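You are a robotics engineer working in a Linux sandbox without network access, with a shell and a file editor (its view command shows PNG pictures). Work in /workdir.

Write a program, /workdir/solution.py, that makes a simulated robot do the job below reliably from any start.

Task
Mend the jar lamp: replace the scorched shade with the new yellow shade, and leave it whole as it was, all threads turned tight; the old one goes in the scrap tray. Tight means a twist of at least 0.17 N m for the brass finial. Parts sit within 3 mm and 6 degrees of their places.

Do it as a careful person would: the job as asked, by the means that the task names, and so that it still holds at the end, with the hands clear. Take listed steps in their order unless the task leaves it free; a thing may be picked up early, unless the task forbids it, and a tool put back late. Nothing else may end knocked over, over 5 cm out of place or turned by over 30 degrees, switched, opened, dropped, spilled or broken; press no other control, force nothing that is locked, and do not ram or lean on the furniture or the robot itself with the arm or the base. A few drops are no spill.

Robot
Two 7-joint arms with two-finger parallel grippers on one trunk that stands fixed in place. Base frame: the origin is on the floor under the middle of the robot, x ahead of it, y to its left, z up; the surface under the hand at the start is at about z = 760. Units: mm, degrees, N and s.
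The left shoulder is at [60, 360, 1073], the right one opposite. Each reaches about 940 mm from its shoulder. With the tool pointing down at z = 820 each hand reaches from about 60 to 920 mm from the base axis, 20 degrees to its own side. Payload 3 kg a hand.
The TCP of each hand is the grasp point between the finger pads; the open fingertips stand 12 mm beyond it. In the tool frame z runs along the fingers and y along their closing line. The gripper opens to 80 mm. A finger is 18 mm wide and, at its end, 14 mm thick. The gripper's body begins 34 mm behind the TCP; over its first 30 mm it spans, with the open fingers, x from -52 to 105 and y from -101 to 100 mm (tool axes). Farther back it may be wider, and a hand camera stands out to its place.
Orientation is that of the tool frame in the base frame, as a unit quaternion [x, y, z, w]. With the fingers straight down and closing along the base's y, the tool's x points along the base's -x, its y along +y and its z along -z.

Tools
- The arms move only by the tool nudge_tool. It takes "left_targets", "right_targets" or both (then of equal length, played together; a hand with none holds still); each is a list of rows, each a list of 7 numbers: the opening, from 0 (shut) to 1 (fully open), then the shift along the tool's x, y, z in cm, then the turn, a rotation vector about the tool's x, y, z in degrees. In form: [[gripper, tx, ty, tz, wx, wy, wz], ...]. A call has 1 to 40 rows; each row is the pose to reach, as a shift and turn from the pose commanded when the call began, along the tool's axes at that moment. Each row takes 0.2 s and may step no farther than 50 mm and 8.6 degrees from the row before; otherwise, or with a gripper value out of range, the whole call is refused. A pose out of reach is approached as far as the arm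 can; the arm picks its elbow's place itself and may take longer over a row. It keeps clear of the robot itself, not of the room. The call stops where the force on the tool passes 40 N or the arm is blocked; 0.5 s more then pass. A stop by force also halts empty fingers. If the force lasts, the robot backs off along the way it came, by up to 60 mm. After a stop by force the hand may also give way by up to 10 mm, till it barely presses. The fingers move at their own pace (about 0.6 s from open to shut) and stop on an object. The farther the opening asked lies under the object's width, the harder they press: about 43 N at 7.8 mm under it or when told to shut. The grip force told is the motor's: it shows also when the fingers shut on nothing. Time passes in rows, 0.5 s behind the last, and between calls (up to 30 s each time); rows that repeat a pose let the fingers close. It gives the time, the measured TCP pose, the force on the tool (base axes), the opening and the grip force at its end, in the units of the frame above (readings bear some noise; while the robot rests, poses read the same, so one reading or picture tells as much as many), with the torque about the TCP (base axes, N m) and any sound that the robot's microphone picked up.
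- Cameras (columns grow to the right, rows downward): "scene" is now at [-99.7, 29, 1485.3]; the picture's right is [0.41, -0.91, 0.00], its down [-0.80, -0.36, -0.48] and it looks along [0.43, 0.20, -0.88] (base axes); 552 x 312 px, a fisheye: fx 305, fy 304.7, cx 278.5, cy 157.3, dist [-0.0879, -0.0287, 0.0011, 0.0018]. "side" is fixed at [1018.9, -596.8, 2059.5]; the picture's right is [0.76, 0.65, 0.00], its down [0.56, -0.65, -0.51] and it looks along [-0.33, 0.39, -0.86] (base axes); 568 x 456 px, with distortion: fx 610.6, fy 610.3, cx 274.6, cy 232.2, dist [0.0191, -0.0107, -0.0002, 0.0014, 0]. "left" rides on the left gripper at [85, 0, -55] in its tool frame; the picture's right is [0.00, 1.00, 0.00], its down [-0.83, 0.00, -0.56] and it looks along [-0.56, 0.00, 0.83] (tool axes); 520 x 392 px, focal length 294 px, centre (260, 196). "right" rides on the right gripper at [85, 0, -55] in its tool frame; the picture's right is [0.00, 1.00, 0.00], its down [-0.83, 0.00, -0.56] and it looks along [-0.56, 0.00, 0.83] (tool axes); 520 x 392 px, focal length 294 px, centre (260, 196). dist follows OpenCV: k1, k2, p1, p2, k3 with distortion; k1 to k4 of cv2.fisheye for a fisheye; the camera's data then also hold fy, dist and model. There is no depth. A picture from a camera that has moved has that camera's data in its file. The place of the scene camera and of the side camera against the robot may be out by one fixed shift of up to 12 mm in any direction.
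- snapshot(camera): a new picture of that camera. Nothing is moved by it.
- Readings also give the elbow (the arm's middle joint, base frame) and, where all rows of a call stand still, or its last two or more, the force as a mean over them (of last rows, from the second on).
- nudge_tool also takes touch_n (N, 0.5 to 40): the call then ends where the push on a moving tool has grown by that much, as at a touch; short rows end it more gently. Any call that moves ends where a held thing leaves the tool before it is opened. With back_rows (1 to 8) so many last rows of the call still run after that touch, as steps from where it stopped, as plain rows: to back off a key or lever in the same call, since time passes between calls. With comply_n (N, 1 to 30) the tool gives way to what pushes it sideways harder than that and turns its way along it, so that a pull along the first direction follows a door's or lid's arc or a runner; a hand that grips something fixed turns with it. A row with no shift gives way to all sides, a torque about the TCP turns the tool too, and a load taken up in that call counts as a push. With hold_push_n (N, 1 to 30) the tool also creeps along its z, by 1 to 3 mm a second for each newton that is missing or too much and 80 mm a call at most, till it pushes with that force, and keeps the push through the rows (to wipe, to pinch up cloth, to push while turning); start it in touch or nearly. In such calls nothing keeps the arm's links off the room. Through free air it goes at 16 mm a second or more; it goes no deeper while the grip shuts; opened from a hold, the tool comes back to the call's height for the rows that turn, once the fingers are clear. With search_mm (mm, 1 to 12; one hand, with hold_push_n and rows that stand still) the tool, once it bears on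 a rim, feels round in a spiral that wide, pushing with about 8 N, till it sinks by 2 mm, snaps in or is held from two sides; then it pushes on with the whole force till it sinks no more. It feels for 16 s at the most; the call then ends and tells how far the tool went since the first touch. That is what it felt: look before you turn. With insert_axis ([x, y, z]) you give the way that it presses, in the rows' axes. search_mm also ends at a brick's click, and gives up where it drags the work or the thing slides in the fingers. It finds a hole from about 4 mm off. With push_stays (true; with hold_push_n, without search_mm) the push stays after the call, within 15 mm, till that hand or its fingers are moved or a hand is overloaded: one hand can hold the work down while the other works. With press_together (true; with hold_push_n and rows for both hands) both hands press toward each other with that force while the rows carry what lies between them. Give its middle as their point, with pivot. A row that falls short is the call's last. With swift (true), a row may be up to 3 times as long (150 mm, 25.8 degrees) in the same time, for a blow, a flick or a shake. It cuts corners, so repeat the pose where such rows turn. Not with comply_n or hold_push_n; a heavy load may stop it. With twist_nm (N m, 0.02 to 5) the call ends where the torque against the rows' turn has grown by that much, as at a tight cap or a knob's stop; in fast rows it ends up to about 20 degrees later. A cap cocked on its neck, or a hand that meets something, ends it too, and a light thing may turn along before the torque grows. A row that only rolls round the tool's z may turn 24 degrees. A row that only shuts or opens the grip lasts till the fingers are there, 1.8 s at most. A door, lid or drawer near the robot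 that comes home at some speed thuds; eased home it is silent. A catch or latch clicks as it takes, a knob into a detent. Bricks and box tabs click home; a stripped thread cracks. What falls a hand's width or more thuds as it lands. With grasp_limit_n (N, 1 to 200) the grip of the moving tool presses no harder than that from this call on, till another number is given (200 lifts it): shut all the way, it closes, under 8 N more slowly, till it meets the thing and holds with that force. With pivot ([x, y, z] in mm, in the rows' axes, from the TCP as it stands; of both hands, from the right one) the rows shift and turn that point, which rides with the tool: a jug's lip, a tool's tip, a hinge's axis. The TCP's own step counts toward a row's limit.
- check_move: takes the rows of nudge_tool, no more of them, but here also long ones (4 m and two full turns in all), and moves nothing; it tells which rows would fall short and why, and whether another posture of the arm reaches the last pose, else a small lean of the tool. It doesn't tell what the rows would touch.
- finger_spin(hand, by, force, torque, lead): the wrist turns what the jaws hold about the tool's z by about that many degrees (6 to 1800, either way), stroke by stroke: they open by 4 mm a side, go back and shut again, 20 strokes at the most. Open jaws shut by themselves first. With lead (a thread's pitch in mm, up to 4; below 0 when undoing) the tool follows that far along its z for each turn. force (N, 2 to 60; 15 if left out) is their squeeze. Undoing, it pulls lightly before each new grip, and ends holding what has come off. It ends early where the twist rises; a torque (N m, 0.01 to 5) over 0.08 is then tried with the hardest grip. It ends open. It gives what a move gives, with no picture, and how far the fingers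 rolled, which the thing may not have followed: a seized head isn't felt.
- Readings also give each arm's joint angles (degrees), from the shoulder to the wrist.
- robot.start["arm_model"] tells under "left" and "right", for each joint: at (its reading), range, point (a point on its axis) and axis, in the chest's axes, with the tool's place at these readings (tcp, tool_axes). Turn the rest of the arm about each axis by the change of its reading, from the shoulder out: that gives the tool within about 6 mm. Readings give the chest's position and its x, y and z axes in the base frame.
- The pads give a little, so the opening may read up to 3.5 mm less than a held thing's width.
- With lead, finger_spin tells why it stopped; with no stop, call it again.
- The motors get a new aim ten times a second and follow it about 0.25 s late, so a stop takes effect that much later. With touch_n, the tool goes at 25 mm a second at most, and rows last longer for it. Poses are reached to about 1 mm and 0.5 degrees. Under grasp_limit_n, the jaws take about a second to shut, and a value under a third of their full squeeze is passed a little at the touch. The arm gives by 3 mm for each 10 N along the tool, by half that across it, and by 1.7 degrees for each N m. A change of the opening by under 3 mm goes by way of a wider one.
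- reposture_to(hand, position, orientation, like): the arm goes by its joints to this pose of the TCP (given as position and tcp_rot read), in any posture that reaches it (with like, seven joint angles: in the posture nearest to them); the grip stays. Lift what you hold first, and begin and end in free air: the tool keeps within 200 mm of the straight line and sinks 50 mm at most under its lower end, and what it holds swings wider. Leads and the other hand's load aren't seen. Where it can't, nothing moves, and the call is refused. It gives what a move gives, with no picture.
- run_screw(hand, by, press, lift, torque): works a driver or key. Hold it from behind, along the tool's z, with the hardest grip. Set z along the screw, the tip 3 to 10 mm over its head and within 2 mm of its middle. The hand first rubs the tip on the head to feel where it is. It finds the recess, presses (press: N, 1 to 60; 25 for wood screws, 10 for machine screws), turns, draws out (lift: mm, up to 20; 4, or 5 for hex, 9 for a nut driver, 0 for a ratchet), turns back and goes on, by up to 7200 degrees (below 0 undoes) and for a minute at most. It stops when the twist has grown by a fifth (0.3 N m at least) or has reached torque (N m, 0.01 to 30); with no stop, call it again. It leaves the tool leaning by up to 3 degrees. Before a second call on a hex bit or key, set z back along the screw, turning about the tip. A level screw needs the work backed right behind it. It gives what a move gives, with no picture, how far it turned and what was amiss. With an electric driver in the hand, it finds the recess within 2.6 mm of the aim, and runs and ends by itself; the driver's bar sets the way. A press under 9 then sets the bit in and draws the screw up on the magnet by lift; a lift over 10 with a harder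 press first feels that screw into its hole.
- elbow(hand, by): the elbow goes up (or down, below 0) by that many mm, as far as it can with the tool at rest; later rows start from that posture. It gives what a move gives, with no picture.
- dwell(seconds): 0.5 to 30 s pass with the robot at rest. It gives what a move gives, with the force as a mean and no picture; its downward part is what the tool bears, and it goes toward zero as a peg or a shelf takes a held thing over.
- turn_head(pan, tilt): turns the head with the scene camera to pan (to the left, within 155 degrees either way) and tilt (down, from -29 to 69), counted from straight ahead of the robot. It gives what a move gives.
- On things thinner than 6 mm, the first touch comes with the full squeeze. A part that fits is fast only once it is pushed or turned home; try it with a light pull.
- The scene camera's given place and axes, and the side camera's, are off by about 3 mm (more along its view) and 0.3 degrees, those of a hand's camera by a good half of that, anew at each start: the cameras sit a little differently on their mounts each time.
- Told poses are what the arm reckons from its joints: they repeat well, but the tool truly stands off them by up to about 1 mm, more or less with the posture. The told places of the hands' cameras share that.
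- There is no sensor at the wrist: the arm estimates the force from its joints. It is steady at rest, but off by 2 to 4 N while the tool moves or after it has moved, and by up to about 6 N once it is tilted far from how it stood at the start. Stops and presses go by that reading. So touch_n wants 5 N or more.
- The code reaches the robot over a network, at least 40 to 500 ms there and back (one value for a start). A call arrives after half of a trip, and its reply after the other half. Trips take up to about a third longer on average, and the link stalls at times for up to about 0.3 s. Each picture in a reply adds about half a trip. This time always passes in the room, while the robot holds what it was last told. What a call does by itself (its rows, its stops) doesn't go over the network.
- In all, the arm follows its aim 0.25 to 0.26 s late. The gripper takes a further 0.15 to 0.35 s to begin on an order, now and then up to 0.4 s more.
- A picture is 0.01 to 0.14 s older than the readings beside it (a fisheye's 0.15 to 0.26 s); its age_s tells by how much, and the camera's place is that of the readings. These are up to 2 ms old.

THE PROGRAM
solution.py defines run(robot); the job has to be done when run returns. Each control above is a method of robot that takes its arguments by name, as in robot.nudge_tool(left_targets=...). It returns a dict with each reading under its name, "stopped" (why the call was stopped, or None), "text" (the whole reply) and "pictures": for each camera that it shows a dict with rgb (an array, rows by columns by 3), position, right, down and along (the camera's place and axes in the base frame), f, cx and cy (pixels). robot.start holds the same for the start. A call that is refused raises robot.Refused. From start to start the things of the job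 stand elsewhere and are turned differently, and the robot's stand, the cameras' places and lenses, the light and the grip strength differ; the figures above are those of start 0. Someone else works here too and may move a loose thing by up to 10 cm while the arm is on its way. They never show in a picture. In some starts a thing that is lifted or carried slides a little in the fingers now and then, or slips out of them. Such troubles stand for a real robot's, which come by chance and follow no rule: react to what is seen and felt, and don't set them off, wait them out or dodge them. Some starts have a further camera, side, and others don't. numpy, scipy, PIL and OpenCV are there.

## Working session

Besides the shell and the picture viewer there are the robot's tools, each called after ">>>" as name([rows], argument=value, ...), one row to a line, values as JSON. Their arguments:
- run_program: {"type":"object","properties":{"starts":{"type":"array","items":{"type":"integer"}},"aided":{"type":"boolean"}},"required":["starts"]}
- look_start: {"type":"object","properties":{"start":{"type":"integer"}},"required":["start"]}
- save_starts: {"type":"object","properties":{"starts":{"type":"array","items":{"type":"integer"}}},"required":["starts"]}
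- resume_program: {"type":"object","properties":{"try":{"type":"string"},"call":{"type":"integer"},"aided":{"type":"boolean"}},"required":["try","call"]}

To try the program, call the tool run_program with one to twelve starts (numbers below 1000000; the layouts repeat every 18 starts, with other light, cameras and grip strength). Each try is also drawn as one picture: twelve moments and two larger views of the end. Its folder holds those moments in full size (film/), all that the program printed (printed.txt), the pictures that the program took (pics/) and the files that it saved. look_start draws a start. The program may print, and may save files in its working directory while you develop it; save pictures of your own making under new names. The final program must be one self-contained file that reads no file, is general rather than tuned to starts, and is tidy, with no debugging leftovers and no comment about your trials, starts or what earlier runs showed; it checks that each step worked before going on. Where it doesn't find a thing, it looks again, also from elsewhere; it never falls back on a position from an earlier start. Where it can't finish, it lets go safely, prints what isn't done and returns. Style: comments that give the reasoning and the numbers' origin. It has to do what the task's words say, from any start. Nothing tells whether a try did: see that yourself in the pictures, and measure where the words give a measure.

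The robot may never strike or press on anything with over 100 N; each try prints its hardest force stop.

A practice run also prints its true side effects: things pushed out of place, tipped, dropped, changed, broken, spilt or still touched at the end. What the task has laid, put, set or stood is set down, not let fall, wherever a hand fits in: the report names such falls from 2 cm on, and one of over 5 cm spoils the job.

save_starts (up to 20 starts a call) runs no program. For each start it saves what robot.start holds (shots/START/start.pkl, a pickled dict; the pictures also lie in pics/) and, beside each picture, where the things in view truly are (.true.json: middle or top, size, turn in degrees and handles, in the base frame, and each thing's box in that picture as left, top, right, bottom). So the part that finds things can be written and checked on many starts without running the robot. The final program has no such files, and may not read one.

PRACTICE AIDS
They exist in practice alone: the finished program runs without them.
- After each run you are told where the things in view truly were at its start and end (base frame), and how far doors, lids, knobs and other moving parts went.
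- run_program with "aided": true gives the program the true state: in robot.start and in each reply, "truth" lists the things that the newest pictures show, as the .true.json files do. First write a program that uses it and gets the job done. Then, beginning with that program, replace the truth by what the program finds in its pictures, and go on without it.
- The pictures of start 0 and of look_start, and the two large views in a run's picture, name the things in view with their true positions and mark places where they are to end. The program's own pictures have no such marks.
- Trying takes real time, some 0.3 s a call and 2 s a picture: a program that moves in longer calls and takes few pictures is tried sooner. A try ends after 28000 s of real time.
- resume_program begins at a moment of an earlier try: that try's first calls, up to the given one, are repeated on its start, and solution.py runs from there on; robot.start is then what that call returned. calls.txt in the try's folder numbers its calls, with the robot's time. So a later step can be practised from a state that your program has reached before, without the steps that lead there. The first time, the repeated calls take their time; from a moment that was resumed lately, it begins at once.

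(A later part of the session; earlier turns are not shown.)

>>> run_program(starts=[306,307,308,309,310,311,312,313,314,315,316,317], aided=false)

```text
start 306: the program ran to its end; ended at 676 s after 437 calls; force stops 0; side effects: none; picture: runs/028_start306/film.png
truly, at the start (base frame, mm): blue jar lamp middle [601.0, -41.0, 849.0], turned -105.0 degrees; yellow shade middle [648.0, 373.0, 805.0], turned -134.0 degrees; brass finial middle [601.0, -41.0, 944.0], turned -105.0 degrees; scorched shade middle [601.0, -41.0, 890.0], turned -105.0 degrees; scrap tray top [611.0, -317.0, 764.0], turned -84.0 degrees; scrap tray middle [611.0, -317.0, 780.0], turned -84.0 degrees
truly, at the end (base frame, mm): blue jar lamp middle [601.0, -41.0, 849.0], turned -106.0 degrees; yellow shade middle [601.0, -40.0, 890.0], turned 134.0 degrees; brass finial middle [601.0, -41.0, 944.0], turned 165.0 degrees; scorched shade middle [610.0, -319.0, 809.0], turned -150.0 degrees; scrap tray top [611.0, -317.0, 764.0], turned -84.0 degrees
truly, parts that move: peg lever turns from 0 (shut) to 15 (open) degrees: -0 at the start, -0 to -0 on the way, -0 at the end; peg lever turns from 0 (shut) to 15 (open) degrees: 7.3 at the start, 7.3 to 7.3 on the way, 7.3 at the end; peg lever turns from 0 (shut) to 15 (open) degrees: 7.3 at the start, 7.3 to 7.3 on the way, 7.3 at the end; peg lever turns from 0 (shut) to 15 (open) degrees: -0 at the start, -0 to -0 on the way, -0 at the end; peg lever turns from 0 (shut) to 15 (open) degrees: -0 at the start, -0 to -0 on the way, -0 at the end; peg lever turns from 0 (shut) to 15 (open) degrees: -0 at the start, -0 to -0 on the way, -0 at the end; peg lever turns from 0 (shut) to 15 (open) degrees: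 -0 at the start, -0 to -0 on the way, -0 at the end; peg lever turns from 0 (shut) to 15 (open) degrees: -0 at the start, -0 to -0 on the way, -0 at the end
Done: find the lamp, the yellow shade and the tray.
Done: take the finial off.
Done: put the scorched shade in the tray.
Done: seat the yellow shade on the lamp.
The finial stood a twist of 0.29 N m.
Done: screw the finial on tight.
Done: check the lamp.
calls 437 views 63 t 675.4

start 307: the program ran to its end; ended at 534 s after 397 calls; force stops 0; side effects: none; picture: runs/028_start307/film.png
truly, at the start (base frame, mm): blue jar lamp middle [638.0, -61.0, 849.0], turned -84.0 degrees; yellow shade middle [540.0, 152.0, 805.0], turned 142.0 degrees; brass finial middle [638.0, -61.0, 944.0], turned -84.0 degrees; scorched shade middle [638.0, -61.0, 890.0], turned -84.0 degrees; scrap tray top [545.0, -354.0, 764.0], turned -99.0 degrees; scrap tray middle [545.0, -354.0, 780.0], turned -99.0 degrees
truly, at the end (base frame, mm): blue jar lamp middle [640.0, -62.0, 849.0], turned -83.0 degrees; yellow shade middle [640.0, -63.0, 890.0], turned 34.0 degrees; brass finial middle [640.0, -62.0, 944.0], turned 155.0 degrees; scorched shade middle [545.0, -355.0, 809.0], turned -45.0 degrees; scrap tray top [545.0, -354.0, 764.0], turned -99.0 degrees
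truly, parts that move: peg lever turns from 0 (shut) to 15 (open) degrees: 7.3 at the start, 7.3 to 7.3 on the way, 7.3 at the end; peg lever turns from 0 (shut) to 15 (open) degrees: -0 at the start, -0 to -0 on the way, -0 at the end; peg lever turns from 0 (shut) to 15 (open) degrees: 7.3 at the start, 7.3 to 7.3 on the way, 7.3 at the end; peg lever turns from 0 (shut) to 15 (open) degrees: -0 at the start, -0 to -0 on the way, -0 at the end; peg lever turns from 0 (shut) to 15 (open) degrees: -0 at the start, -0 to -0 on the way, -0 at the end; peg lever turns from 0 (shut) to 15 (open) degrees: -0 at the start, -0 to -0 on the way, -0 at the end; peg lever turns from 0 (shut) to 15 (open) degrees: -0 at the start, -0 to -0 on the way, -0 at the end; peg lever turns from 0 (shut) to 15 (open) degrees: -0 at the start, -0 to -0 on the way, -0 at the end
Done: find the lamp, the yellow shade and the tray.
Done: take the finial off.
Done: put the scorched shade in the tray.
Done: seat the yellow shade on the lamp.
The finial stood a twist of 0.31 N m.
Done: screw the finial on tight.
Done: check the lamp.
calls 397 views 60 t 534.3

start 308: the program ran to its end; ended at 599 s after 445 calls; force stops 0; side effects: none; picture: runs/028_start308/film.png
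truly, at the start (base frame, mm): blue jar lamp middle [553.0, 173.0, 849.0], turned -56.0 degrees; yellow shade middle [507.0, 404.0, 805.0], turned -95.0 degrees; brass finial middle [553.0, 173.0, 944.0], turned -56.0 degrees; scorched shade middle [553.0, 173.0, 890.0], turned -56.0 degrees; scrap tray top [543.0, -253.0, 764.0], turned -82.0 degrees; clothes peg middle [857.0, 11.0, 910.0], turned 16.0 degrees; scrap tray middle [543.0, -253.0, 780.0], turned -82.0 degrees; peg lever middle [862.0, 6.0, 907.0], turned to 7.3 degrees (shut 0.0, open 15.0); clothes peg middle [719.0, -125.0, 765.0], turned 78.0 degrees; clothes peg middle [912.0, -141.0, 939.0], turned 26.0 degrees; peg lever middle [913.0, -135.0, 934.0], turned to 7.3 degrees (shut 0.0, open 15.0); peg lever middle [726.0, -123.0, 765.0], turned to -0.0 degrees (shut 0.0, open 15.0)
truly, at the end (base frame, mm): blue jar lamp middle [554.0, 173.0, 849.0], turned -56.0 degrees; yellow shade middle [555.0, 173.0, 890.0], turned -176.0 degrees; brass finial middle [554.0, 173.0, 944.0], turned 155.0 degrees; scorched shade middle [539.0, -254.0, 809.0], turned -150.0 degrees; scrap tray top [543.0, -253.0, 764.0], turned -82.0 degrees
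truly, parts that move: peg lever turns from 0 (shut) to 15 (open) degrees: 7.3 at the start, 7.3 to 7.3 on the way, 7.3 at the end; peg lever turns from 0 (shut) to 15 (open) degrees: 7.3 at the start, 7.3 to 7.3 on the way, 7.3 at the end; peg lever turns from 0 (shut) to 15 (open) degrees: -0 at the start, -0 to -0 on the way, -0 at the end; peg lever turns from 0 (shut) to 15 (open) degrees: 7.3 at the start, 7.3 to 7.3 on the way, 7.3 at the end; peg lever turns from 0 (shut) to 15 (open) degrees: -0 at the start, -0 to -0 on the way, -0 at the end; peg lever turns from 0 (shut) to 15 (open) degrees: -0 at the start, -0 to -0 on the way, -0 at the end; peg lever turns from 0 (shut) to 15 (open) degrees: -0 at the start, -0 to -0 on the way, -0 at the end; peg lever turns from 0 (shut) to 15 (open) degrees: -0 at the start, -0 to -0 on the way, -0 at the end
Done: find the lamp, the yellow shade and the tray.
Done: take the finial off.
Done: put the scorched shade in the tray.
Done: seat the yellow shade on the lamp.
The finial stood a twist of 0.32 N m.
Done: screw the finial on tight.
Done: check the lamp.
calls 445 views 64 t 598.8

start 309: the program ran to its end; ended at 614 s after 476 calls; force stops 0; side effects: none; picture: runs/028_start309/film.png
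truly, at the start (base frame, mm): blue jar lamp middle [505.0, 131.0, 849.0], turned -95.0 degrees; yellow shade middle [607.0, 374.0, 805.0], turned -32.0 degrees; brass finial middle [505.0, 131.0, 944.0], turned -95.0 degrees; scorched shade middle [505.0, 131.0, 890.0], turned -95.0 degrees; scrap tray top [575.0, -190.0, 764.0], turned -113.0 degrees; scrap tray middle [575.0, -190.0, 780.0], turned -113.0 degrees; clothes peg middle [769.0, -125.0, 765.0], turned 78.0 degrees; clothes peg middle [907.0, 11.0, 910.0], turned 16.0 degrees; peg lever middle [776.0, -123.0, 765.0], turned to -0.0 degrees (shut 0.0, open 15.0); peg lever middle [912.0, 6.0, 907.0], turned to 7.3 degrees (shut 0.0, open 15.0); clothes peg middle [962.0, -141.0, 939.0], turned 26.0 degrees; peg lever middle [963.0, -135.0, 934.0], turned to 7.3 degrees (shut 0.0, open 15.0); clothes peg middle [764.0, -280.0, 765.0], turned 60.0 degrees; clothes peg middle [840.0, -162.0, 774.0], turned 22.0 degrees; peg lever middle [846.0, -166.0, 774.0], turned to -0.0 degrees (shut 0.0, open 15.0); peg lever middle [771.0, -280.0, 765.0], turned to -0.0 degrees (shut 0.0, open 15.0)
truly, at the end (base frame, mm): blue jar lamp middle [505.0, 130.0, 849.0], turned -95.0 degrees; yellow shade middle [506.0, 130.0, 890.0], turned 144.0 degrees; brass finial middle [505.0, 130.0, 944.0], turned -159.0 degrees; scorched shade middle [572.0, -191.0, 809.0], turned -150.0 degrees; scrap tray top [575.0, -190.0, 764.0], turned -113.0 degrees
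truly, parts that move: peg lever turns from 0 (shut) to 15 (open) degrees: -0 at the start, -0 to -0 on the way, -0 at the end; peg lever turns from 0 (shut) to 15 (open) degrees: 7.3 at the start, 7.3 to 7.3 on the way, 7.3 at the end; peg lever turns from 0 (shut) to 15 (open) degrees: 7.3 at the start, 7.3 to 7.3 on the way, 7.3 at the end; peg lever turns from 0 (shut) to 15 (open) degrees: -0 at the start, -0 to -0 on the way, -0 at the end; peg lever turns from 0 (shut) to 15 (open) degrees: -0 at the start, -0 to -0 on the way, -0 at the end; peg lever turns from 0 (shut) to 15 (open) degrees: 7.3 at the start, 7.3 to 7.3 on the way, 7.3 at the end; peg lever turns from 0 (shut) to 15 (open) degrees: -0 at the start, -0 to -0 on the way, -0 at the end; peg lever turns from 0 (shut) to 15 (open) degrees: -0 at the start, -0 to -0 on the way, -0 at the end
Done: find the lamp, the yellow shade and the tray.
Done: take the finial off.
Done: put the scorched shade in the tray.
Done: seat the yellow shade on the lamp.
The finial stood a twist of 0.31 N m.
Done: screw the finial on tight.
Done: check the lamp.
calls 476 views 61 t 613.5

start 310: the program ran to its end; ended at 749 s after 559 calls; force stops 0; side effects: none; picture: runs/028_start310/film.png
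truly, at the start (base frame, mm): blue jar lamp middle [637.0, 214.0, 849.0], turned -110.0 degrees; yellow shade middle [673.0, 424.0, 805.0], turned -96.0 degrees; brass finial middle [637.0, 214.0, 944.0], turned -110.0 degrees; scorched shade middle [637.0, 214.0, 890.0], turned -110.0 degrees; scrap tray top [691.0, -210.0, 764.0], turned -75.0 degrees; scrap tray middle [691.0, -210.0, 780.0], turned -75.0 degrees
truly, at the end (base frame, mm): blue jar lamp middle [637.0, 214.0, 849.0], turned -110.0 degrees; yellow shade middle [636.0, 214.0, 890.0], turned -111.0 degrees; brass finial middle [637.0, 214.0, 944.0], turned 3.0 degrees; scorched shade middle [688.0, -213.0, 809.0], turned 89.0 degrees; scrap tray top [691.0, -210.0, 764.0], turned -75.0 degrees
truly, parts that move: peg lever turns from 0 (shut) to 15 (open) degrees: 7.3 at the start, 7.3 to 7.3 on the way, 7.3 at the end; peg lever turns from 0 (shut) to 15 (open) degrees: 7.3 at the start, 7.3 to 7.3 on the way, 7.3 at the end; peg lever turns from 0 (shut) to 15 (open) degrees: -0 at the start, -0 to -0 on the way, -0 at the end; peg lever turns from 0 (shut) to 15 (open) degrees: -0 at the start, -0 to -0 on the way, -0 at the end; peg lever turns from 0 (shut) to 15 (open) degrees: -0 at the start, -0 to -0 on the way, -0 at the end; peg lever turns from 0 (shut) to 15 (open) degrees: 7.3 at the start, 7.3 to 7.3 on the way, 7.3 at the end; peg lever turns from 0 (shut) to 15 (open) degrees: -0 at the start, -0 to -0 on the way, -0 at the end; peg lever turns from 0 (shut) to 15 (open) degrees: -0 at the start, -0 to -0 on the way, -0 at the end
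Done: find the lamp, the yellow shade and the tray.
Setback: the finial has left the fingers.
Done: take the finial off.
Done: put the scorched shade in the tray.
Done: seat the yellow shade on the lamp.
Setback: the finial has left the fingers.
The finial stood a twist of 0.28 N m.
Done: screw the finial on tight.
Done: check the lamp.
calls 559 views 81 t 749.4

start 311: the program ran to its end; ended at 714 s after 489 calls; force stops 0; side effects: none; picture: runs/028_start311/film.png
truly, at the start (base frame, mm): blue jar lamp middle [631.0, 14.0, 849.0], turned -109.0 degrees; yellow shade middle [584.0, 277.0, 805.0], turned 73.0 degrees; brass finial middle [631.0, 14.0, 944.0], turned -109.0 degrees; scorched shade middle [631.0, 14.0, 890.0], turned -109.0 degrees; scrap tray top [604.0, -232.0, 764.0], turned -168.0 degrees; scrap tray middle [604.0, -232.0, 780.0], turned -168.0 degrees; clothes peg middle [907.0, -139.0, 910.0], turned 16.0 degrees; clothes peg middle [769.0, -275.0, 765.0], turned 78.0 degrees; peg lever middle [912.0, -144.0, 907.0], turned to 7.3 degrees (shut 0.0, open 15.0); peg lever middle [776.0, -273.0, 765.0], turned to -0.0 degrees (shut 0.0, open 15.0)
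truly, at the end (base frame, mm): blue jar lamp middle [633.0, 15.0, 849.0], turned -108.0 degrees; yellow shade middle [634.0, 15.0, 890.0], turned 129.0 degrees; brass finial middle [633.0, 15.0, 944.0], turned -4.0 degrees; scorched shade middle [605.0, -234.0, 809.0], turned -150.0 degrees; scrap tray top [604.0, -232.0, 764.0], turned -168.0 degrees
truly, parts that move: peg lever turns from 0 (shut) to 15 (open) degrees: 7.3 at the start, 7.3 to 7.3 on the way, 7.3 at the end; peg lever turns from 0 (shut) to 15 (open) degrees: -0 at the start, -0 to -0 on the way, -0 at the end; peg lever turns from 0 (shut) to 15 (open) degrees: 7.3 at the start, 7.3 to 7.3 on the way, 7.3 at the end; peg lever turns from 0 (shut) to 15 (open) degrees: -0 at the start, -0 to -0 on the way, -0 at the end; peg lever turns from 0 (shut) to 15 (open) degrees: -0 at the start, -0 to -0 on the way, -0 at the end; peg lever turns from 0 (shut) to 15 (open) degrees: -0 at the start, -0 to -0 on the way, -0 at the end; peg lever turns from 0 (shut) to 15 (open) degrees: -0 at the start, -0 to -0 on the way, -0 at the end
Done: find the lamp, the yellow shade and the tray.
Done: take the finial off.
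Done: put the scorched shade in the tray.
Done: seat the yellow shade on the lamp.
Setback: the finial has been moved.
The finial stood a twist of 0.37 N m.
Done: screw the finial on tight.
Done: check the lamp.
calls 489 views 70 t 714.2

start 312: the program ran to its end; ended at 848 s after 555 calls; force stops 0; side effects: none; picture: runs/028_start312/film.png
truly, at the start (base frame, mm): blue jar lamp middle [583.0, 39.0, 849.0], turned -164.0 degrees; yellow shade middle [546.0, 240.0, 805.0], turned -119.0 degrees; brass finial middle [583.0, 39.0, 944.0], turned -164.0 degrees; scorched shade middle [583.0, 39.0, 890.0], turned -164.0 degrees; scrap tray top [592.0, -289.0, 764.0], turned -71.0 degrees; scrap tray middle [592.0, -289.0, 780.0], turned -71.0 degrees; clothes peg middle [764.0, -330.0, 765.0], turned 60.0 degrees; peg lever middle [771.0, -330.0, 765.0], turned to -0.0 degrees (shut 0.0, open 15.0); clothes peg middle [962.0, -191.0, 939.0], turned 26.0 degrees; peg lever middle [963.0, -185.0, 934.0], turned to 7.3 degrees (shut 0.0, open 15.0); clothes peg middle [769.0, -175.0, 765.0], turned 78.0 degrees; peg lever middle [776.0, -173.0, 765.0], turned to -0.0 degrees (shut 0.0, open 15.0); nozzle cap middle [972.0, 243.0, 934.0], turned -63.0 degrees; clothes peg middle [840.0, -212.0, 774.0], turned 22.0 degrees; peg lever middle [846.0, -216.0, 774.0], turned to -0.0 degrees (shut 0.0, open 15.0)
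truly, at the end (base frame, mm): blue jar lamp middle [583.0, 39.0, 849.0], turned -165.0 degrees; yellow shade middle [583.0, 40.0, 890.0], turned -166.0 degrees; brass finial middle [583.0, 39.0, 944.0], turned 70.0 degrees; scorched shade middle [592.0, -288.0, 809.0], turned -150.0 degrees; scrap tray top [592.0, -289.0, 764.0], turned -71.0 degrees
truly, parts that move: peg lever turns from 0 (shut) to 15 (open) degrees: -0 at the start, -0 to -0 on the way, -0 at the end; peg lever turns from 0 (shut) to 15 (open) degrees: 7.3 at the start, 7.3 to 7.3 on the way, 7.3 at the end; peg lever turns from 0 (shut) to 15 (open) degrees: -0 at the start, -0 to -0 on the way, -0 at the end; peg lever turns from 0 (shut) to 15 (open) degrees: -0 at the start, -0 to -0 on the way, -0 at the end; peg lever turns from 0 (shut) to 15 (open) degrees: 7.3 at the start, 7.3 to 7.3 on the way, 7.3 at the end; peg lever turns from 0 (shut) to 15 (open) degrees: 7.3 at the start, 7.3 to 7.3 on the way, 7.3 at the end; peg lever turns from 0 (shut) to 15 (open) degrees: -0 at the start, -0 to -0 on the way, -0 at the end; peg lever turns from 0 (shut) to 15 (open) degrees: -0 at the start, -0 to -0 on the way, -0 at the end
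Done: find the lamp, the yellow shade and the tray.
Done: take the finial off.
Done: put the scorched shade in the tray.
Done: seat the yellow shade on the lamp.
The finial stood a twist of 0.41 N m.
Done: screw the finial on tight.
Done: check the lamp.
calls 555 views 84 t 848.1

start 313: the program ran to its end; ended at 539 s after 372 calls; force stops 0; side effects: none; picture: runs/028_start313/film.png
truly, at the start (base frame, mm): blue jar lamp middle [586.0, -64.0, 849.0], turned -143.0 degrees; yellow shade middle [618.0, 161.0, 805.0], turned -169.0 degrees; brass finial middle [586.0, -64.0, 944.0], turned -143.0 degrees; scorched shade middle [586.0, -64.0, 890.0], turned -143.0 degrees; scrap tray top [612.0, -307.0, 764.0], turned -86.0 degrees
truly, at the end (base frame, mm): blue jar lamp middle [586.0, -64.0, 849.0], turned -143.0 degrees; yellow shade middle [585.0, -64.0, 890.0], turned 96.0 degrees; brass finial middle [544.0, -198.0, 773.0], turned 119.0 degrees; scorched shade middle [611.0, -312.0, 809.0], turned 91.0 degrees; scrap tray top [612.0, -312.0, 764.0], turned -85.0 degrees
truly, parts that move: peg lever turns from 0 (shut) to 15 (open) degrees: -0 at the start, -0 to -0 on the way, -0 at the end; peg lever turns from 0 (shut) to 15 (open) degrees: 7.3 at the start, 7.3 to 7.3 on the way, 7.3 at the end; peg lever turns from 0 (shut) to 15 (open) degrees: 7.3 at the start, 7.3 to 7.3 on the way, 7.3 at the end; peg lever turns from 0 (shut) to 15 (open) degrees: -0 at the start, -0 to -0 on the way, -0 at the end; peg lever turns from 0 (shut) to 15 (open) degrees: 7.3 at the start, 7.3 to 7.3 on the way, 7.3 at the end; peg lever turns from 0 (shut) to 15 (open) degrees: -0 at the start, -0 to -0 on the way,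 -0 at the end; peg lever turns from 0 (shut) to 15 (open) degrees: -0 at the start, -0 to -0 on the way, -0 at the end; peg lever turns from 0 (shut) to 15 (open) degrees: -0 at the start, -0 to -0 on the way, -0 at the end
Done: find the lamp, the yellow shade and the tray.
Done: take the finial off.
Done: put the scorched shade in the tray.
Done: seat the yellow shade on the lamp.
Setback: the finial has left the fingers.
Setback: the lamp is not as it was a moment ago.
Setback: the finial lies where the fingers cannot get at it.
Setback: the finial lies where the fingers cannot get at it.
Setback: the finial lies where the fingers cannot get at it.
Setback: the finial lies where the fingers cannot get at it.
Setback: the finial lies where the fingers cannot get at it.
Setback: the finial lies where the fingers cannot get at it.
Stopped, as the finial lies where the fingers cannot get at it. Not done: screw the finial on tight; check the lamp.
calls 372 views 61 t 538.5

start 314: the program ran to its end; ended at 785 s after 476 calls; force stops 0; side effects: none; picture: runs/028_start314/film.png
truly, at the start (base frame, mm): blue jar lamp middle [696.0, -86.0, 849.0], turned -67.0 degrees; yellow shade middle [629.0, 116.0, 805.0], turned 24.0 degrees; brass finial middle [696.0, -86.0, 944.0], turned -67.0 degrees; scorched shade middle [696.0, -86.0, 890.0], turned -67.0 degrees; scrap tray top [669.0, -391.0, 764.0], turned -70.0 degrees
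truly, at the end (base frame, mm): blue jar lamp middle [696.0, -86.0, 849.0], turned -67.0 degrees; yellow shade middle [696.0, -87.0, 890.0], turned 173.0 degrees; brass finial middle [696.0, -86.0, 944.0], turned -2.0 degrees; scorched shade middle [668.0, -393.0, 809.0], turned -45.0 degrees; scrap tray top [669.0, -391.0, 764.0], turned -70.0 degrees
truly, parts that move: peg lever turns from 0 (shut) to 15 (open) degrees: -0 at the start, -0 to -0 on the way, -0 at the end; peg lever turns from 0 (shut) to 15 (open) degrees: 7.3 at the start, 7.3 to 7.3 on the way, 7.3 at the end; peg lever turns from 0 (shut) to 15 (open) degrees: -0 at the start, -0 to -0 on the way, -0 at the end; peg lever turns from 0 (shut) to 15 (open) degrees: 7.3 at the start, 7.3 to 7.3 on the way, 7.3 at the end; peg lever turns from 0 (shut) to 15 (open) degrees: -0 at the start, -0 to -0 on the way, -0 at the end; peg lever turns from 0 (shut) to 15 (open) degrees: -0 at the start, -0 to -0 on the way, -0 at the end; peg lever turns from 0 (shut) to 15 (open) degrees: -0 at the start, -0 to -0 on the way, -0 at the end; peg lever turns from 0 (shut) to 15 (open) degrees: -0 at the start, -0 to -0 on the way, -0 at the end
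Done: find the lamp, the yellow shade and the tray.
Done: take the finial off.
Done: put the scorched shade in the tray.
Setback: the yellow shade has left the fingers.
Done: seat the yellow shade on the lamp.
The finial stood a twist of 0.33 N m.
Done: screw the finial on tight.
Done: check the lamp.
calls 476 views 72 t 784.7

start 315: the program ran to its end; ended at 625 s after 511 calls; force stops 0; side effects: none; picture: runs/028_start315/film.png
truly, at the start (base frame, mm): blue jar lamp middle [573.0, 141.0, 849.0], turned -101.0 degrees; yellow shade middle [569.0, 340.0, 805.0], turned -168.0 degrees; brass finial middle [573.0, 141.0, 944.0], turned -101.0 degrees; scorched shade middle [573.0, 141.0, 890.0], turned -101.0 degrees; scrap tray top [539.0, -321.0, 764.0], turned -121.0 degrees; tucking tool middle [736.0, 269.0, 765.0], turned -65.0 degrees; clothes peg middle [857.0, 11.0, 910.0], turned 16.0 degrees; peg lever middle [862.0, 6.0, 907.0], turned to 7.3 degrees (shut 0.0, open 15.0); double-sided tape roll middle [750.0, 470.0, 766.0], turned -90.0 degrees; nozzle cap middle [922.0, 293.0, 934.0], turned -63.0 degrees; clothes peg middle [913.0, -141.0, 939.0], turned 26.0 degrees; peg lever middle [914.0, -135.0, 934.0], turned to 7.3 degrees (shut 0.0, open 15.0); clothes peg middle [719.0, -125.0, 765.0], turned 78.0 degrees; peg lever middle [726.0, -123.0, 765.0], turned to -0.0 degrees (shut 0.0, open 15.0)
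truly, at the end (base frame, mm): blue jar lamp middle [574.0, 139.0, 849.0], turned -100.0 degrees; yellow shade middle [574.0, 140.0, 890.0], turned 137.0 degrees; brass finial middle [574.0, 139.0, 944.0], turned 101.0 degrees; scorched shade middle [536.0, -318.0, 809.0], turned -30.0 degrees; scrap tray top [539.0, -321.0, 764.0], turned -121.0 degrees
truly, parts that move: peg lever turns from 0 (shut) to 15 (open) degrees: 7.3 at the start, 7.3 to 7.3 on the way, 7.3 at the end; peg lever turns from 0 (shut) to 15 (open) degrees: 7.3 at the start, 7.3 to 7.3 on the way, 7.3 at the end; peg lever turns from 0 (shut) to 15 (open) degrees: -0 at the start, -0 to -0 on the way, -0 at the end; peg lever turns from 0 (shut) to 15 (open) degrees: 7.3 at the start, 7.3 to 7.3 on the way, 7.3 at the end; peg lever turns from 0 (shut) to 15 (open) degrees: -0 at the start, -0 to -0 on the way, -0 at the end; peg lever turns from 0 (shut) to 15 (open) degrees: -0 at the start, -0 to -0 on the way, -0 at the end; peg lever turns from 0 (shut) to 15 (open) degrees: -0 at the start, -0 to -0 on the way, -0 at the end; peg lever turns from 0 (shut) to 15 (open) degrees: -0 at the start, -0 to -0 on the way, -0 at the end
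Done: find the lamp, the yellow shade and the tray.
Done: take the finial off.
Done: put the scorched shade in the tray.
Done: seat the yellow shade on the lamp.
The finial stood a twist of 0.39 N m.
Done: screw the finial on tight.
Done: check the lamp.
calls 511 views 78 t 624.7

start 316: the program ran to its end; ended at 926 s after 599 calls; force stops 0; side effects: rp finial on the floor; rp finial was dropped, not set down; picture: runs/028_start316/film.png
truly, at the start (base frame, mm): blue jar lamp middle [757.0, 16.0, 849.0], turned -125.0 degrees; yellow shade middle [675.0, 332.0, 805.0], turned -139.0 degrees; brass finial middle [757.0, 16.0, 944.0], turned -125.0 degrees; scorched shade middle [757.0, 16.0, 890.0], turned -125.0 degrees; scrap tray top [679.0, -191.0, 764.0], turned -88.0 degrees; scrap tray middle [679.0, -191.0, 780.0], turned -88.0 degrees
truly, at the end (base frame, mm): blue jar lamp middle [757.0, 16.0, 849.0], turned -125.0 degrees; yellow shade middle [756.0, 17.0, 890.0], turned 115.0 degrees; brass finial middle [568.0, 80.0, 13.0], turned 33.0 degrees; scorched shade middle [682.0, -191.0, 809.0], turned 90.0 degrees; scrap tray top [679.0, -191.0, 764.0], turned -88.0 degrees
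truly, parts that move: peg lever turns from 0 (shut) to 15 (open) degrees: 7.3 at the start, 7.3 to 7.3 on the way, 7.3 at the end; peg lever turns from 0 (shut) to 15 (open) degrees: 7.3 at the start, 7.3 to 7.3 on the way, 7.3 at the end; peg lever turns from 0 (shut) to 15 (open) degrees: -0 at the start, -0 to -0 on the way, -0 at the end; peg lever turns from 0 (shut) to 15 (open) degrees: -0 at the start, -0 to -0 on the way, -0 at the end; peg lever turns from 0 (shut) to 15 (open) degrees: 7.3 at the start, 7.3 to 7.3 on the way, 7.3 at the end; peg lever turns from 0 (shut) to 15 (open) degrees: -0 at the start, -0 to -0 on the way, -0 at the end; peg lever turns from 0 (shut) to 15 (open) degrees: -0 at the start, -0 to -0 on the way, -0 at the end; peg lever turns from 0 (shut) to 15 (open) degrees: -0 at the start, -0 to -0 on the way, -0 at the end
Done: find the lamp, the yellow shade and the tray.
Done: take the finial off.
Done: put the scorched shade in the tray.
Setback: the yellow shade has been moved.
Setback: the yellow shade has left the fingers.
Done: seat the yellow shade on the lamp.
Setback: the finial has left the fingers.
Setback: the finial has left the fingers.
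Setback: the finial has left the fingers.
Setback: the finial has left the fingers.
Setback: the finial is nowhere in sight.
Setback: the finial is nowhere in sight.
Setback: the finial is nowhere in sight.
Setback: the finial is nowhere in sight.
Stopped, as the finial is nowhere in sight. Not done: screw the finial on tight; check the lamp.
calls 599 views 105 t 925.5

start 317: the program ran to its end; ended at 667 s after 532 calls; force stops 0; side effects: none; picture: runs/028_start317/film.png
truly, at the start (base frame, mm): blue jar lamp middle [615.0, 48.0, 849.0], turned -98.0 degrees; yellow shade middle [651.0, 369.0, 805.0], turned 132.0 degrees; brass finial middle [615.0, 48.0, 944.0], turned -98.0 degrees; scorched shade middle [615.0, 48.0, 890.0], turned -98.0 degrees; scrap tray top [651.0, -291.0, 764.0], turned -75.0 degrees; scrap tray middle [651.0, -291.0, 780.0], turned -75.0 degrees
truly, at the end (base frame, mm): blue jar lamp middle [617.0, 49.0, 849.0], turned -98.0 degrees; yellow shade middle [617.0, 49.0, 890.0], turned 20.0 degrees; brass finial middle [617.0, 49.0, 944.0], turned -166.0 degrees; scorched shade middle [650.0, -293.0, 809.0], turned -150.0 degrees; scrap tray top [651.0, -291.0, 764.0], turned -75.0 degrees
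truly, parts that move: peg lever turns from 0 (shut) to 15 (open) degrees: -0 at the start, -0 to -0 on the way, -0 at the end; peg lever turns from 0 (shut) to 15 (open) degrees: 7.3 at the start, 7.3 to 7.3 on the way, 7.3 at the end; peg lever turns from 0 (shut) to 15 (open) degrees: 7.3 at the start, 7.3 to 7.3 on the way, 7.3 at the end; peg lever turns from 0 (shut) to 15 (open) degrees: -0 at the start, -0 to -0 on the way, -0 at the end; peg lever turns from 0 (shut) to 15 (open) degrees: -0 at the start, -0 to -0 on the way, -0 at the end; peg lever turns from 0 (shut) to 15 (open) degrees: -0 at the start, -0 to -0 on the way, -0 at the end; peg lever turns from 0 (shut) to 15 (open) degrees: -0 at the start, -0 to -0 on the way, -0 at the end; peg lever turns from 0 (shut) to 15 (open) degrees: -0 at the start, -0 to -0 on the way, -0 at the end
Done: find the lamp, the yellow shade and the tray.
Done: take the finial off.
Done: put the scorched shade in the tray.
Done: seat the yellow shade on the lamp.
The finial stood a twist of 0.35 N m.
Done: screw the finial on tight.
Done: check the lamp.
calls 532 views 75 t 667.3
```

```bash
cd /workdir && cat dev/lg.py && grep -n '!!\|>> \(fasten\|bring\|pick_fin\|put_fin\|set_fin\|screw\|unscr\|take_fin\)' runs/028_start313/log.txt | head -60
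```

```text
"""compact log: lg.py run from_regex [n] [skip_regex]"""
import sys,re
L=open(f'/workdir/runs/{sys.argv[1]}/log.txt').read().split('\n')
a=sys.argv[2]; n=int(sys.argv[3]) if len(sys.argv)>3 else 40
skip=sys.argv[4] if len(sys.argv)>4 else 'NOPE'
i=next(k for k,l in enumerate(L) if (float(l[1:7])>=float(a) if a.replace('.','').isdigit() and l else re.search(a,l)))
for l in [l for l in L[i:] if not re.search(skip,l)][:n]:
    l=re.sub(r' +',' ',l); l=re.sub(r"\[.stopped in row \d+ \(\w+ hand\): (.{25}).*",r'STOP \1',l); l=re.sub(r' j7 \S+','',l); l=re.sub(r' \(\d+\.\ds\)','',l)
    l=re.sub(r' rows \(.*?\)','',l).replace("'hold_push_n'",'P').replace("'push_stays': True",'').replace('.0,',',').replace('.0]',']')
    print(l[:200])
16:[  13.4] >> take_finial_off
37:[  36.9] >> unscrew right
166:[ 185.5] >> put_finial_down right
343:[ 315.2] >> fasten_finial
351:[ 317.7] >> bring_finial right
353:[ 317.7] >> pick_finial
371:[ 338.4] >> set_finial_on_stud right
373:[ 340.8] !! set_finial_on_stud Setback the finial has left the fingers
374:[ 340.8] !! bring_finial Setback the finial has left the fingers
375:[ 340.8] !! fasten_finial Setback the finial has left the fingers
379:[ 343.2] >> fasten_finial
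388:[ 347.2] >> bring_finial right
390:[ 347.2] >> pick_finial
408:[ 367.4] >> set_finial_on_stud right
462:[ 421.6] >> screw_down right
471:[ 426.1] !! watch_lamp Setback the lamp is not as it was a moment ago
472:[ 426.1] !! grip_head Setback the lamp is not as it was a moment ago
473:[ 426.1] !! screw_down Setback the lamp is not as it was a moment ago
474:[ 426.1] !! fasten_finial Setback the lamp is not as it was a moment ago
477:[ 427.6] >> fasten_finial
486:[ 435.2] >> bring_finial right
488:[ 435.2] >> pick_finial
502:[ 448.7] !! pick_finial Hidden the finial lies where the fingers cannot get at it
503:[ 448.7] !! fetch_finial Hidden the finial lies where the fingers cannot get at it
504:[ 448.7] !! bring_finial Hidden the finial lies where the fingers cannot get at it
505:[ 448.7] !! fasten_finial Hidden the finial lies where the fingers cannot get at it
508:[ 452.6] >> fasten_finial
517:[ 458.4] >> bring_finial right
519:[ 458.4] >> pick_finial
527:[ 465.5] !! pick_finial Hidden the finial lies where the fingers cannot get at it
528:[ 465.5] !! fetch_finial Hidden the finial lies where the fingers cannot get at it
529:[ 465.5] !! bring_finial Hidden the finial lies where the fingers cannot get at it
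530:[ 465.5] !! fasten_finial Hidden the finial lies where the fingers cannot get at it
533:[ 469.3] >> fasten_finial
542:[ 474.9] >> bring_finial right
544:[ 474.9] >> pick_finial
552:[ 482.2] !! pick_finial Hidden the finial lies where the fingers cannot get at it
553:[ 482.2] !! fetch_finial Hidden the finial lies where the fingers cannot get at it
554:[ 482.2] !! bring_finial Hidden the finial lies where the fingers cannot get at it
555:[ 482.2] !! fasten_finial Hidden the finial lies where the fingers cannot get at it
558:[ 485.9] >> fasten_finial
567:[ 491.5] >> bring_finial right
569:[ 491.5] >> pick_finial
577:[ 498.6] !! pick_finial Hidden the finial lies where the fingers cannot get at it
578:[ 498.6] !! fetch_finial Hidden the finial lies where the fingers cannot get at it
579:[ 498.6] !! bring_finial Hidden the finial lies where the fingers cannot get at it
580:[ 498.6] !! fasten_finial Hidden the finial lies where the fingers cannot get at it
583:[ 502.8] >> fasten_finial
592:[ 508.3] >> bring_finial right
594:[ 508.3] >> pick_finial
602:[ 515.4] !! pick_finial Hidden the finial lies where the fingers cannot get at it
603:[ 515.4] !! fetch_finial Hidden the finial lies where the fingers cannot get at it
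604:[ 515.4] !! bring_finial Hidden the finial lies where the fingers cannot get at it
605:[ 515.4] !! fasten_finial Hidden the finial lies where the fingers cannot get at it
608:[ 519.3] >> fasten_finial
617:[ 524.9] >> bring_finial right
619:[ 524.9] >> pick_finial
627:[ 532.0] !! pick_finial Hidden the finial lies where the fingers cannot get at it
628:[ 532.0] !! fetch_finial Hidden the finial lies where the fingers cannot get at it
629:[ 532.0] !! bring_finial Hidden the finial lies where the fingers cannot get at it
```

```bash
cd /workdir && grep -n '!!\|>> \(fasten\|bring\|pick_fin\|put_fin\|set_fin\|screw\|unscr\|take_fin\)' runs/028_start316/log.txt | head -70
```

```text
16:[  13.2] >> take_finial_off
38:[  39.0] >> unscrew left
163:[ 171.9] >> put_finial_down left
292:[ 284.2] !! pick_shade Setback the yellow shade has been moved
293:[ 284.2] !! fetch_shade Setback the yellow shade has been moved
294:[ 284.2] !! fit_new_shade Setback the yellow shade has been moved
329:[ 317.5] !! pick_shade Setback the yellow shade has left the fingers
330:[ 317.5] !! fetch_shade Setback the yellow shade has left the fingers
331:[ 317.5] !! fit_new_shade Setback the yellow shade has left the fingers
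428:[ 387.9] >> fasten_finial
436:[ 390.4] >> bring_finial left
438:[ 390.4] >> pick_finial
456:[ 411.3] !! pick_finial Setback the finial has left the fingers
457:[ 411.3] !! fetch_finial Setback the finial has left the fingers
458:[ 411.3] !! bring_finial Setback the finial has left the fingers
459:[ 411.3] !! fasten_finial Setback the finial has left the fingers
463:[ 416.0] >> fasten_finial
472:[ 419.9] >> bring_finial left
474:[ 419.9] >> pick_finial
494:[ 441.2] !! pick_finial Setback the finial has left the fingers
495:[ 441.2] !! fetch_finial Setback the finial has left the fingers
496:[ 441.2] !! bring_finial Setback the finial has left the fingers
497:[ 441.2] !! fasten_finial Setback the finial has left the fingers
501:[ 445.7] >> fasten_finial
510:[ 450.0] >> bring_finial left
512:[ 450.0] >> pick_finial
530:[ 469.5] !! pick_finial Setback the finial has left the fingers
531:[ 469.5] !! fetch_finial Setback the finial has left the fingers
532:[ 469.5] !! bring_finial Setback the finial has left the fingers
533:[ 469.5] !! fasten_finial Setback the finial has left the fingers
537:[ 474.0] >> fasten_finial
546:[ 478.0] >> bring_finial left
548:[ 478.0] >> pick_finial
568:[ 501.2] >> set_finial_on_stud left
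570:[ 503.7] !! set_finial_on_stud Setback the finial has left the fingers
571:[ 503.7] !! bring_finial Setback the finial has left the fingers
572:[ 503.7] !! fasten_finial Setback the finial has left the fingers
576:[ 506.1] >> fasten_finial
585:[ 509.9] >> bring_finial left
587:[ 509.9] >> pick_finial
650:[ 604.1] !! inspect_finial Hidden the finial is nowhere in sight
651:[ 604.1] !! pick_finial Hidden the finial is nowhere in sight
652:[ 604.1] !! fetch_finial Hidden the finial is nowhere in sight
653:[ 604.1] !! bring_finial Hidden the finial is nowhere in sight
654:[ 604.1] !! fasten_finial Hidden the finial is nowhere in sight
657:[ 607.5] >> fasten_finial
667:[ 616.6] >> bring_finial left
669:[ 616.6] >> pick_finial
732:[ 706.3] !! inspect_finial Hidden the finial is nowhere in sight
733:[ 706.3] !! pick_finial Hidden the finial is nowhere in sight
734:[ 706.3] !! fetch_finial Hidden the finial is nowhere in sight
735:[ 706.3] !! bring_finial Hidden the finial is nowhere in sight
736:[ 706.3] !! fasten_finial Hidden the finial is nowhere in sight
739:[ 709.5] >> fasten_finial
749:[ 720.5] >> bring_finial left
751:[ 720.5] >> pick_finial
814:[ 814.2] !! inspect_finial Hidden the finial is nowhere in sight
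815:[ 814.2] !! pick_finial Hidden the finial is nowhere in sight
816:[ 814.2] !! fetch_finial Hidden the finial is nowhere in sight
817:[ 814.2] !! bring_finial Hidden the finial is nowhere in sight
818:[ 814.2] !! fasten_finial Hidden the finial is nowhere in sight
821:[ 817.6] >> fasten_finial
831:[ 826.6] >> bring_finial left
833:[ 826.6] >> pick_finial
896:[ 918.0] !! inspect_finial Hidden the finial is nowhere in sight
897:[ 918.0] !! pick_finial Hidden the finial is nowhere in sight
898:[ 918.0] !! fetch_finial Hidden the finial is nowhere in sight
899:[ 918.0] !! bring_finial Hidden the finial is nowhere in sight
900:[ 918.0] !! fasten_finial Hidden the finial is nowhere in sight
```

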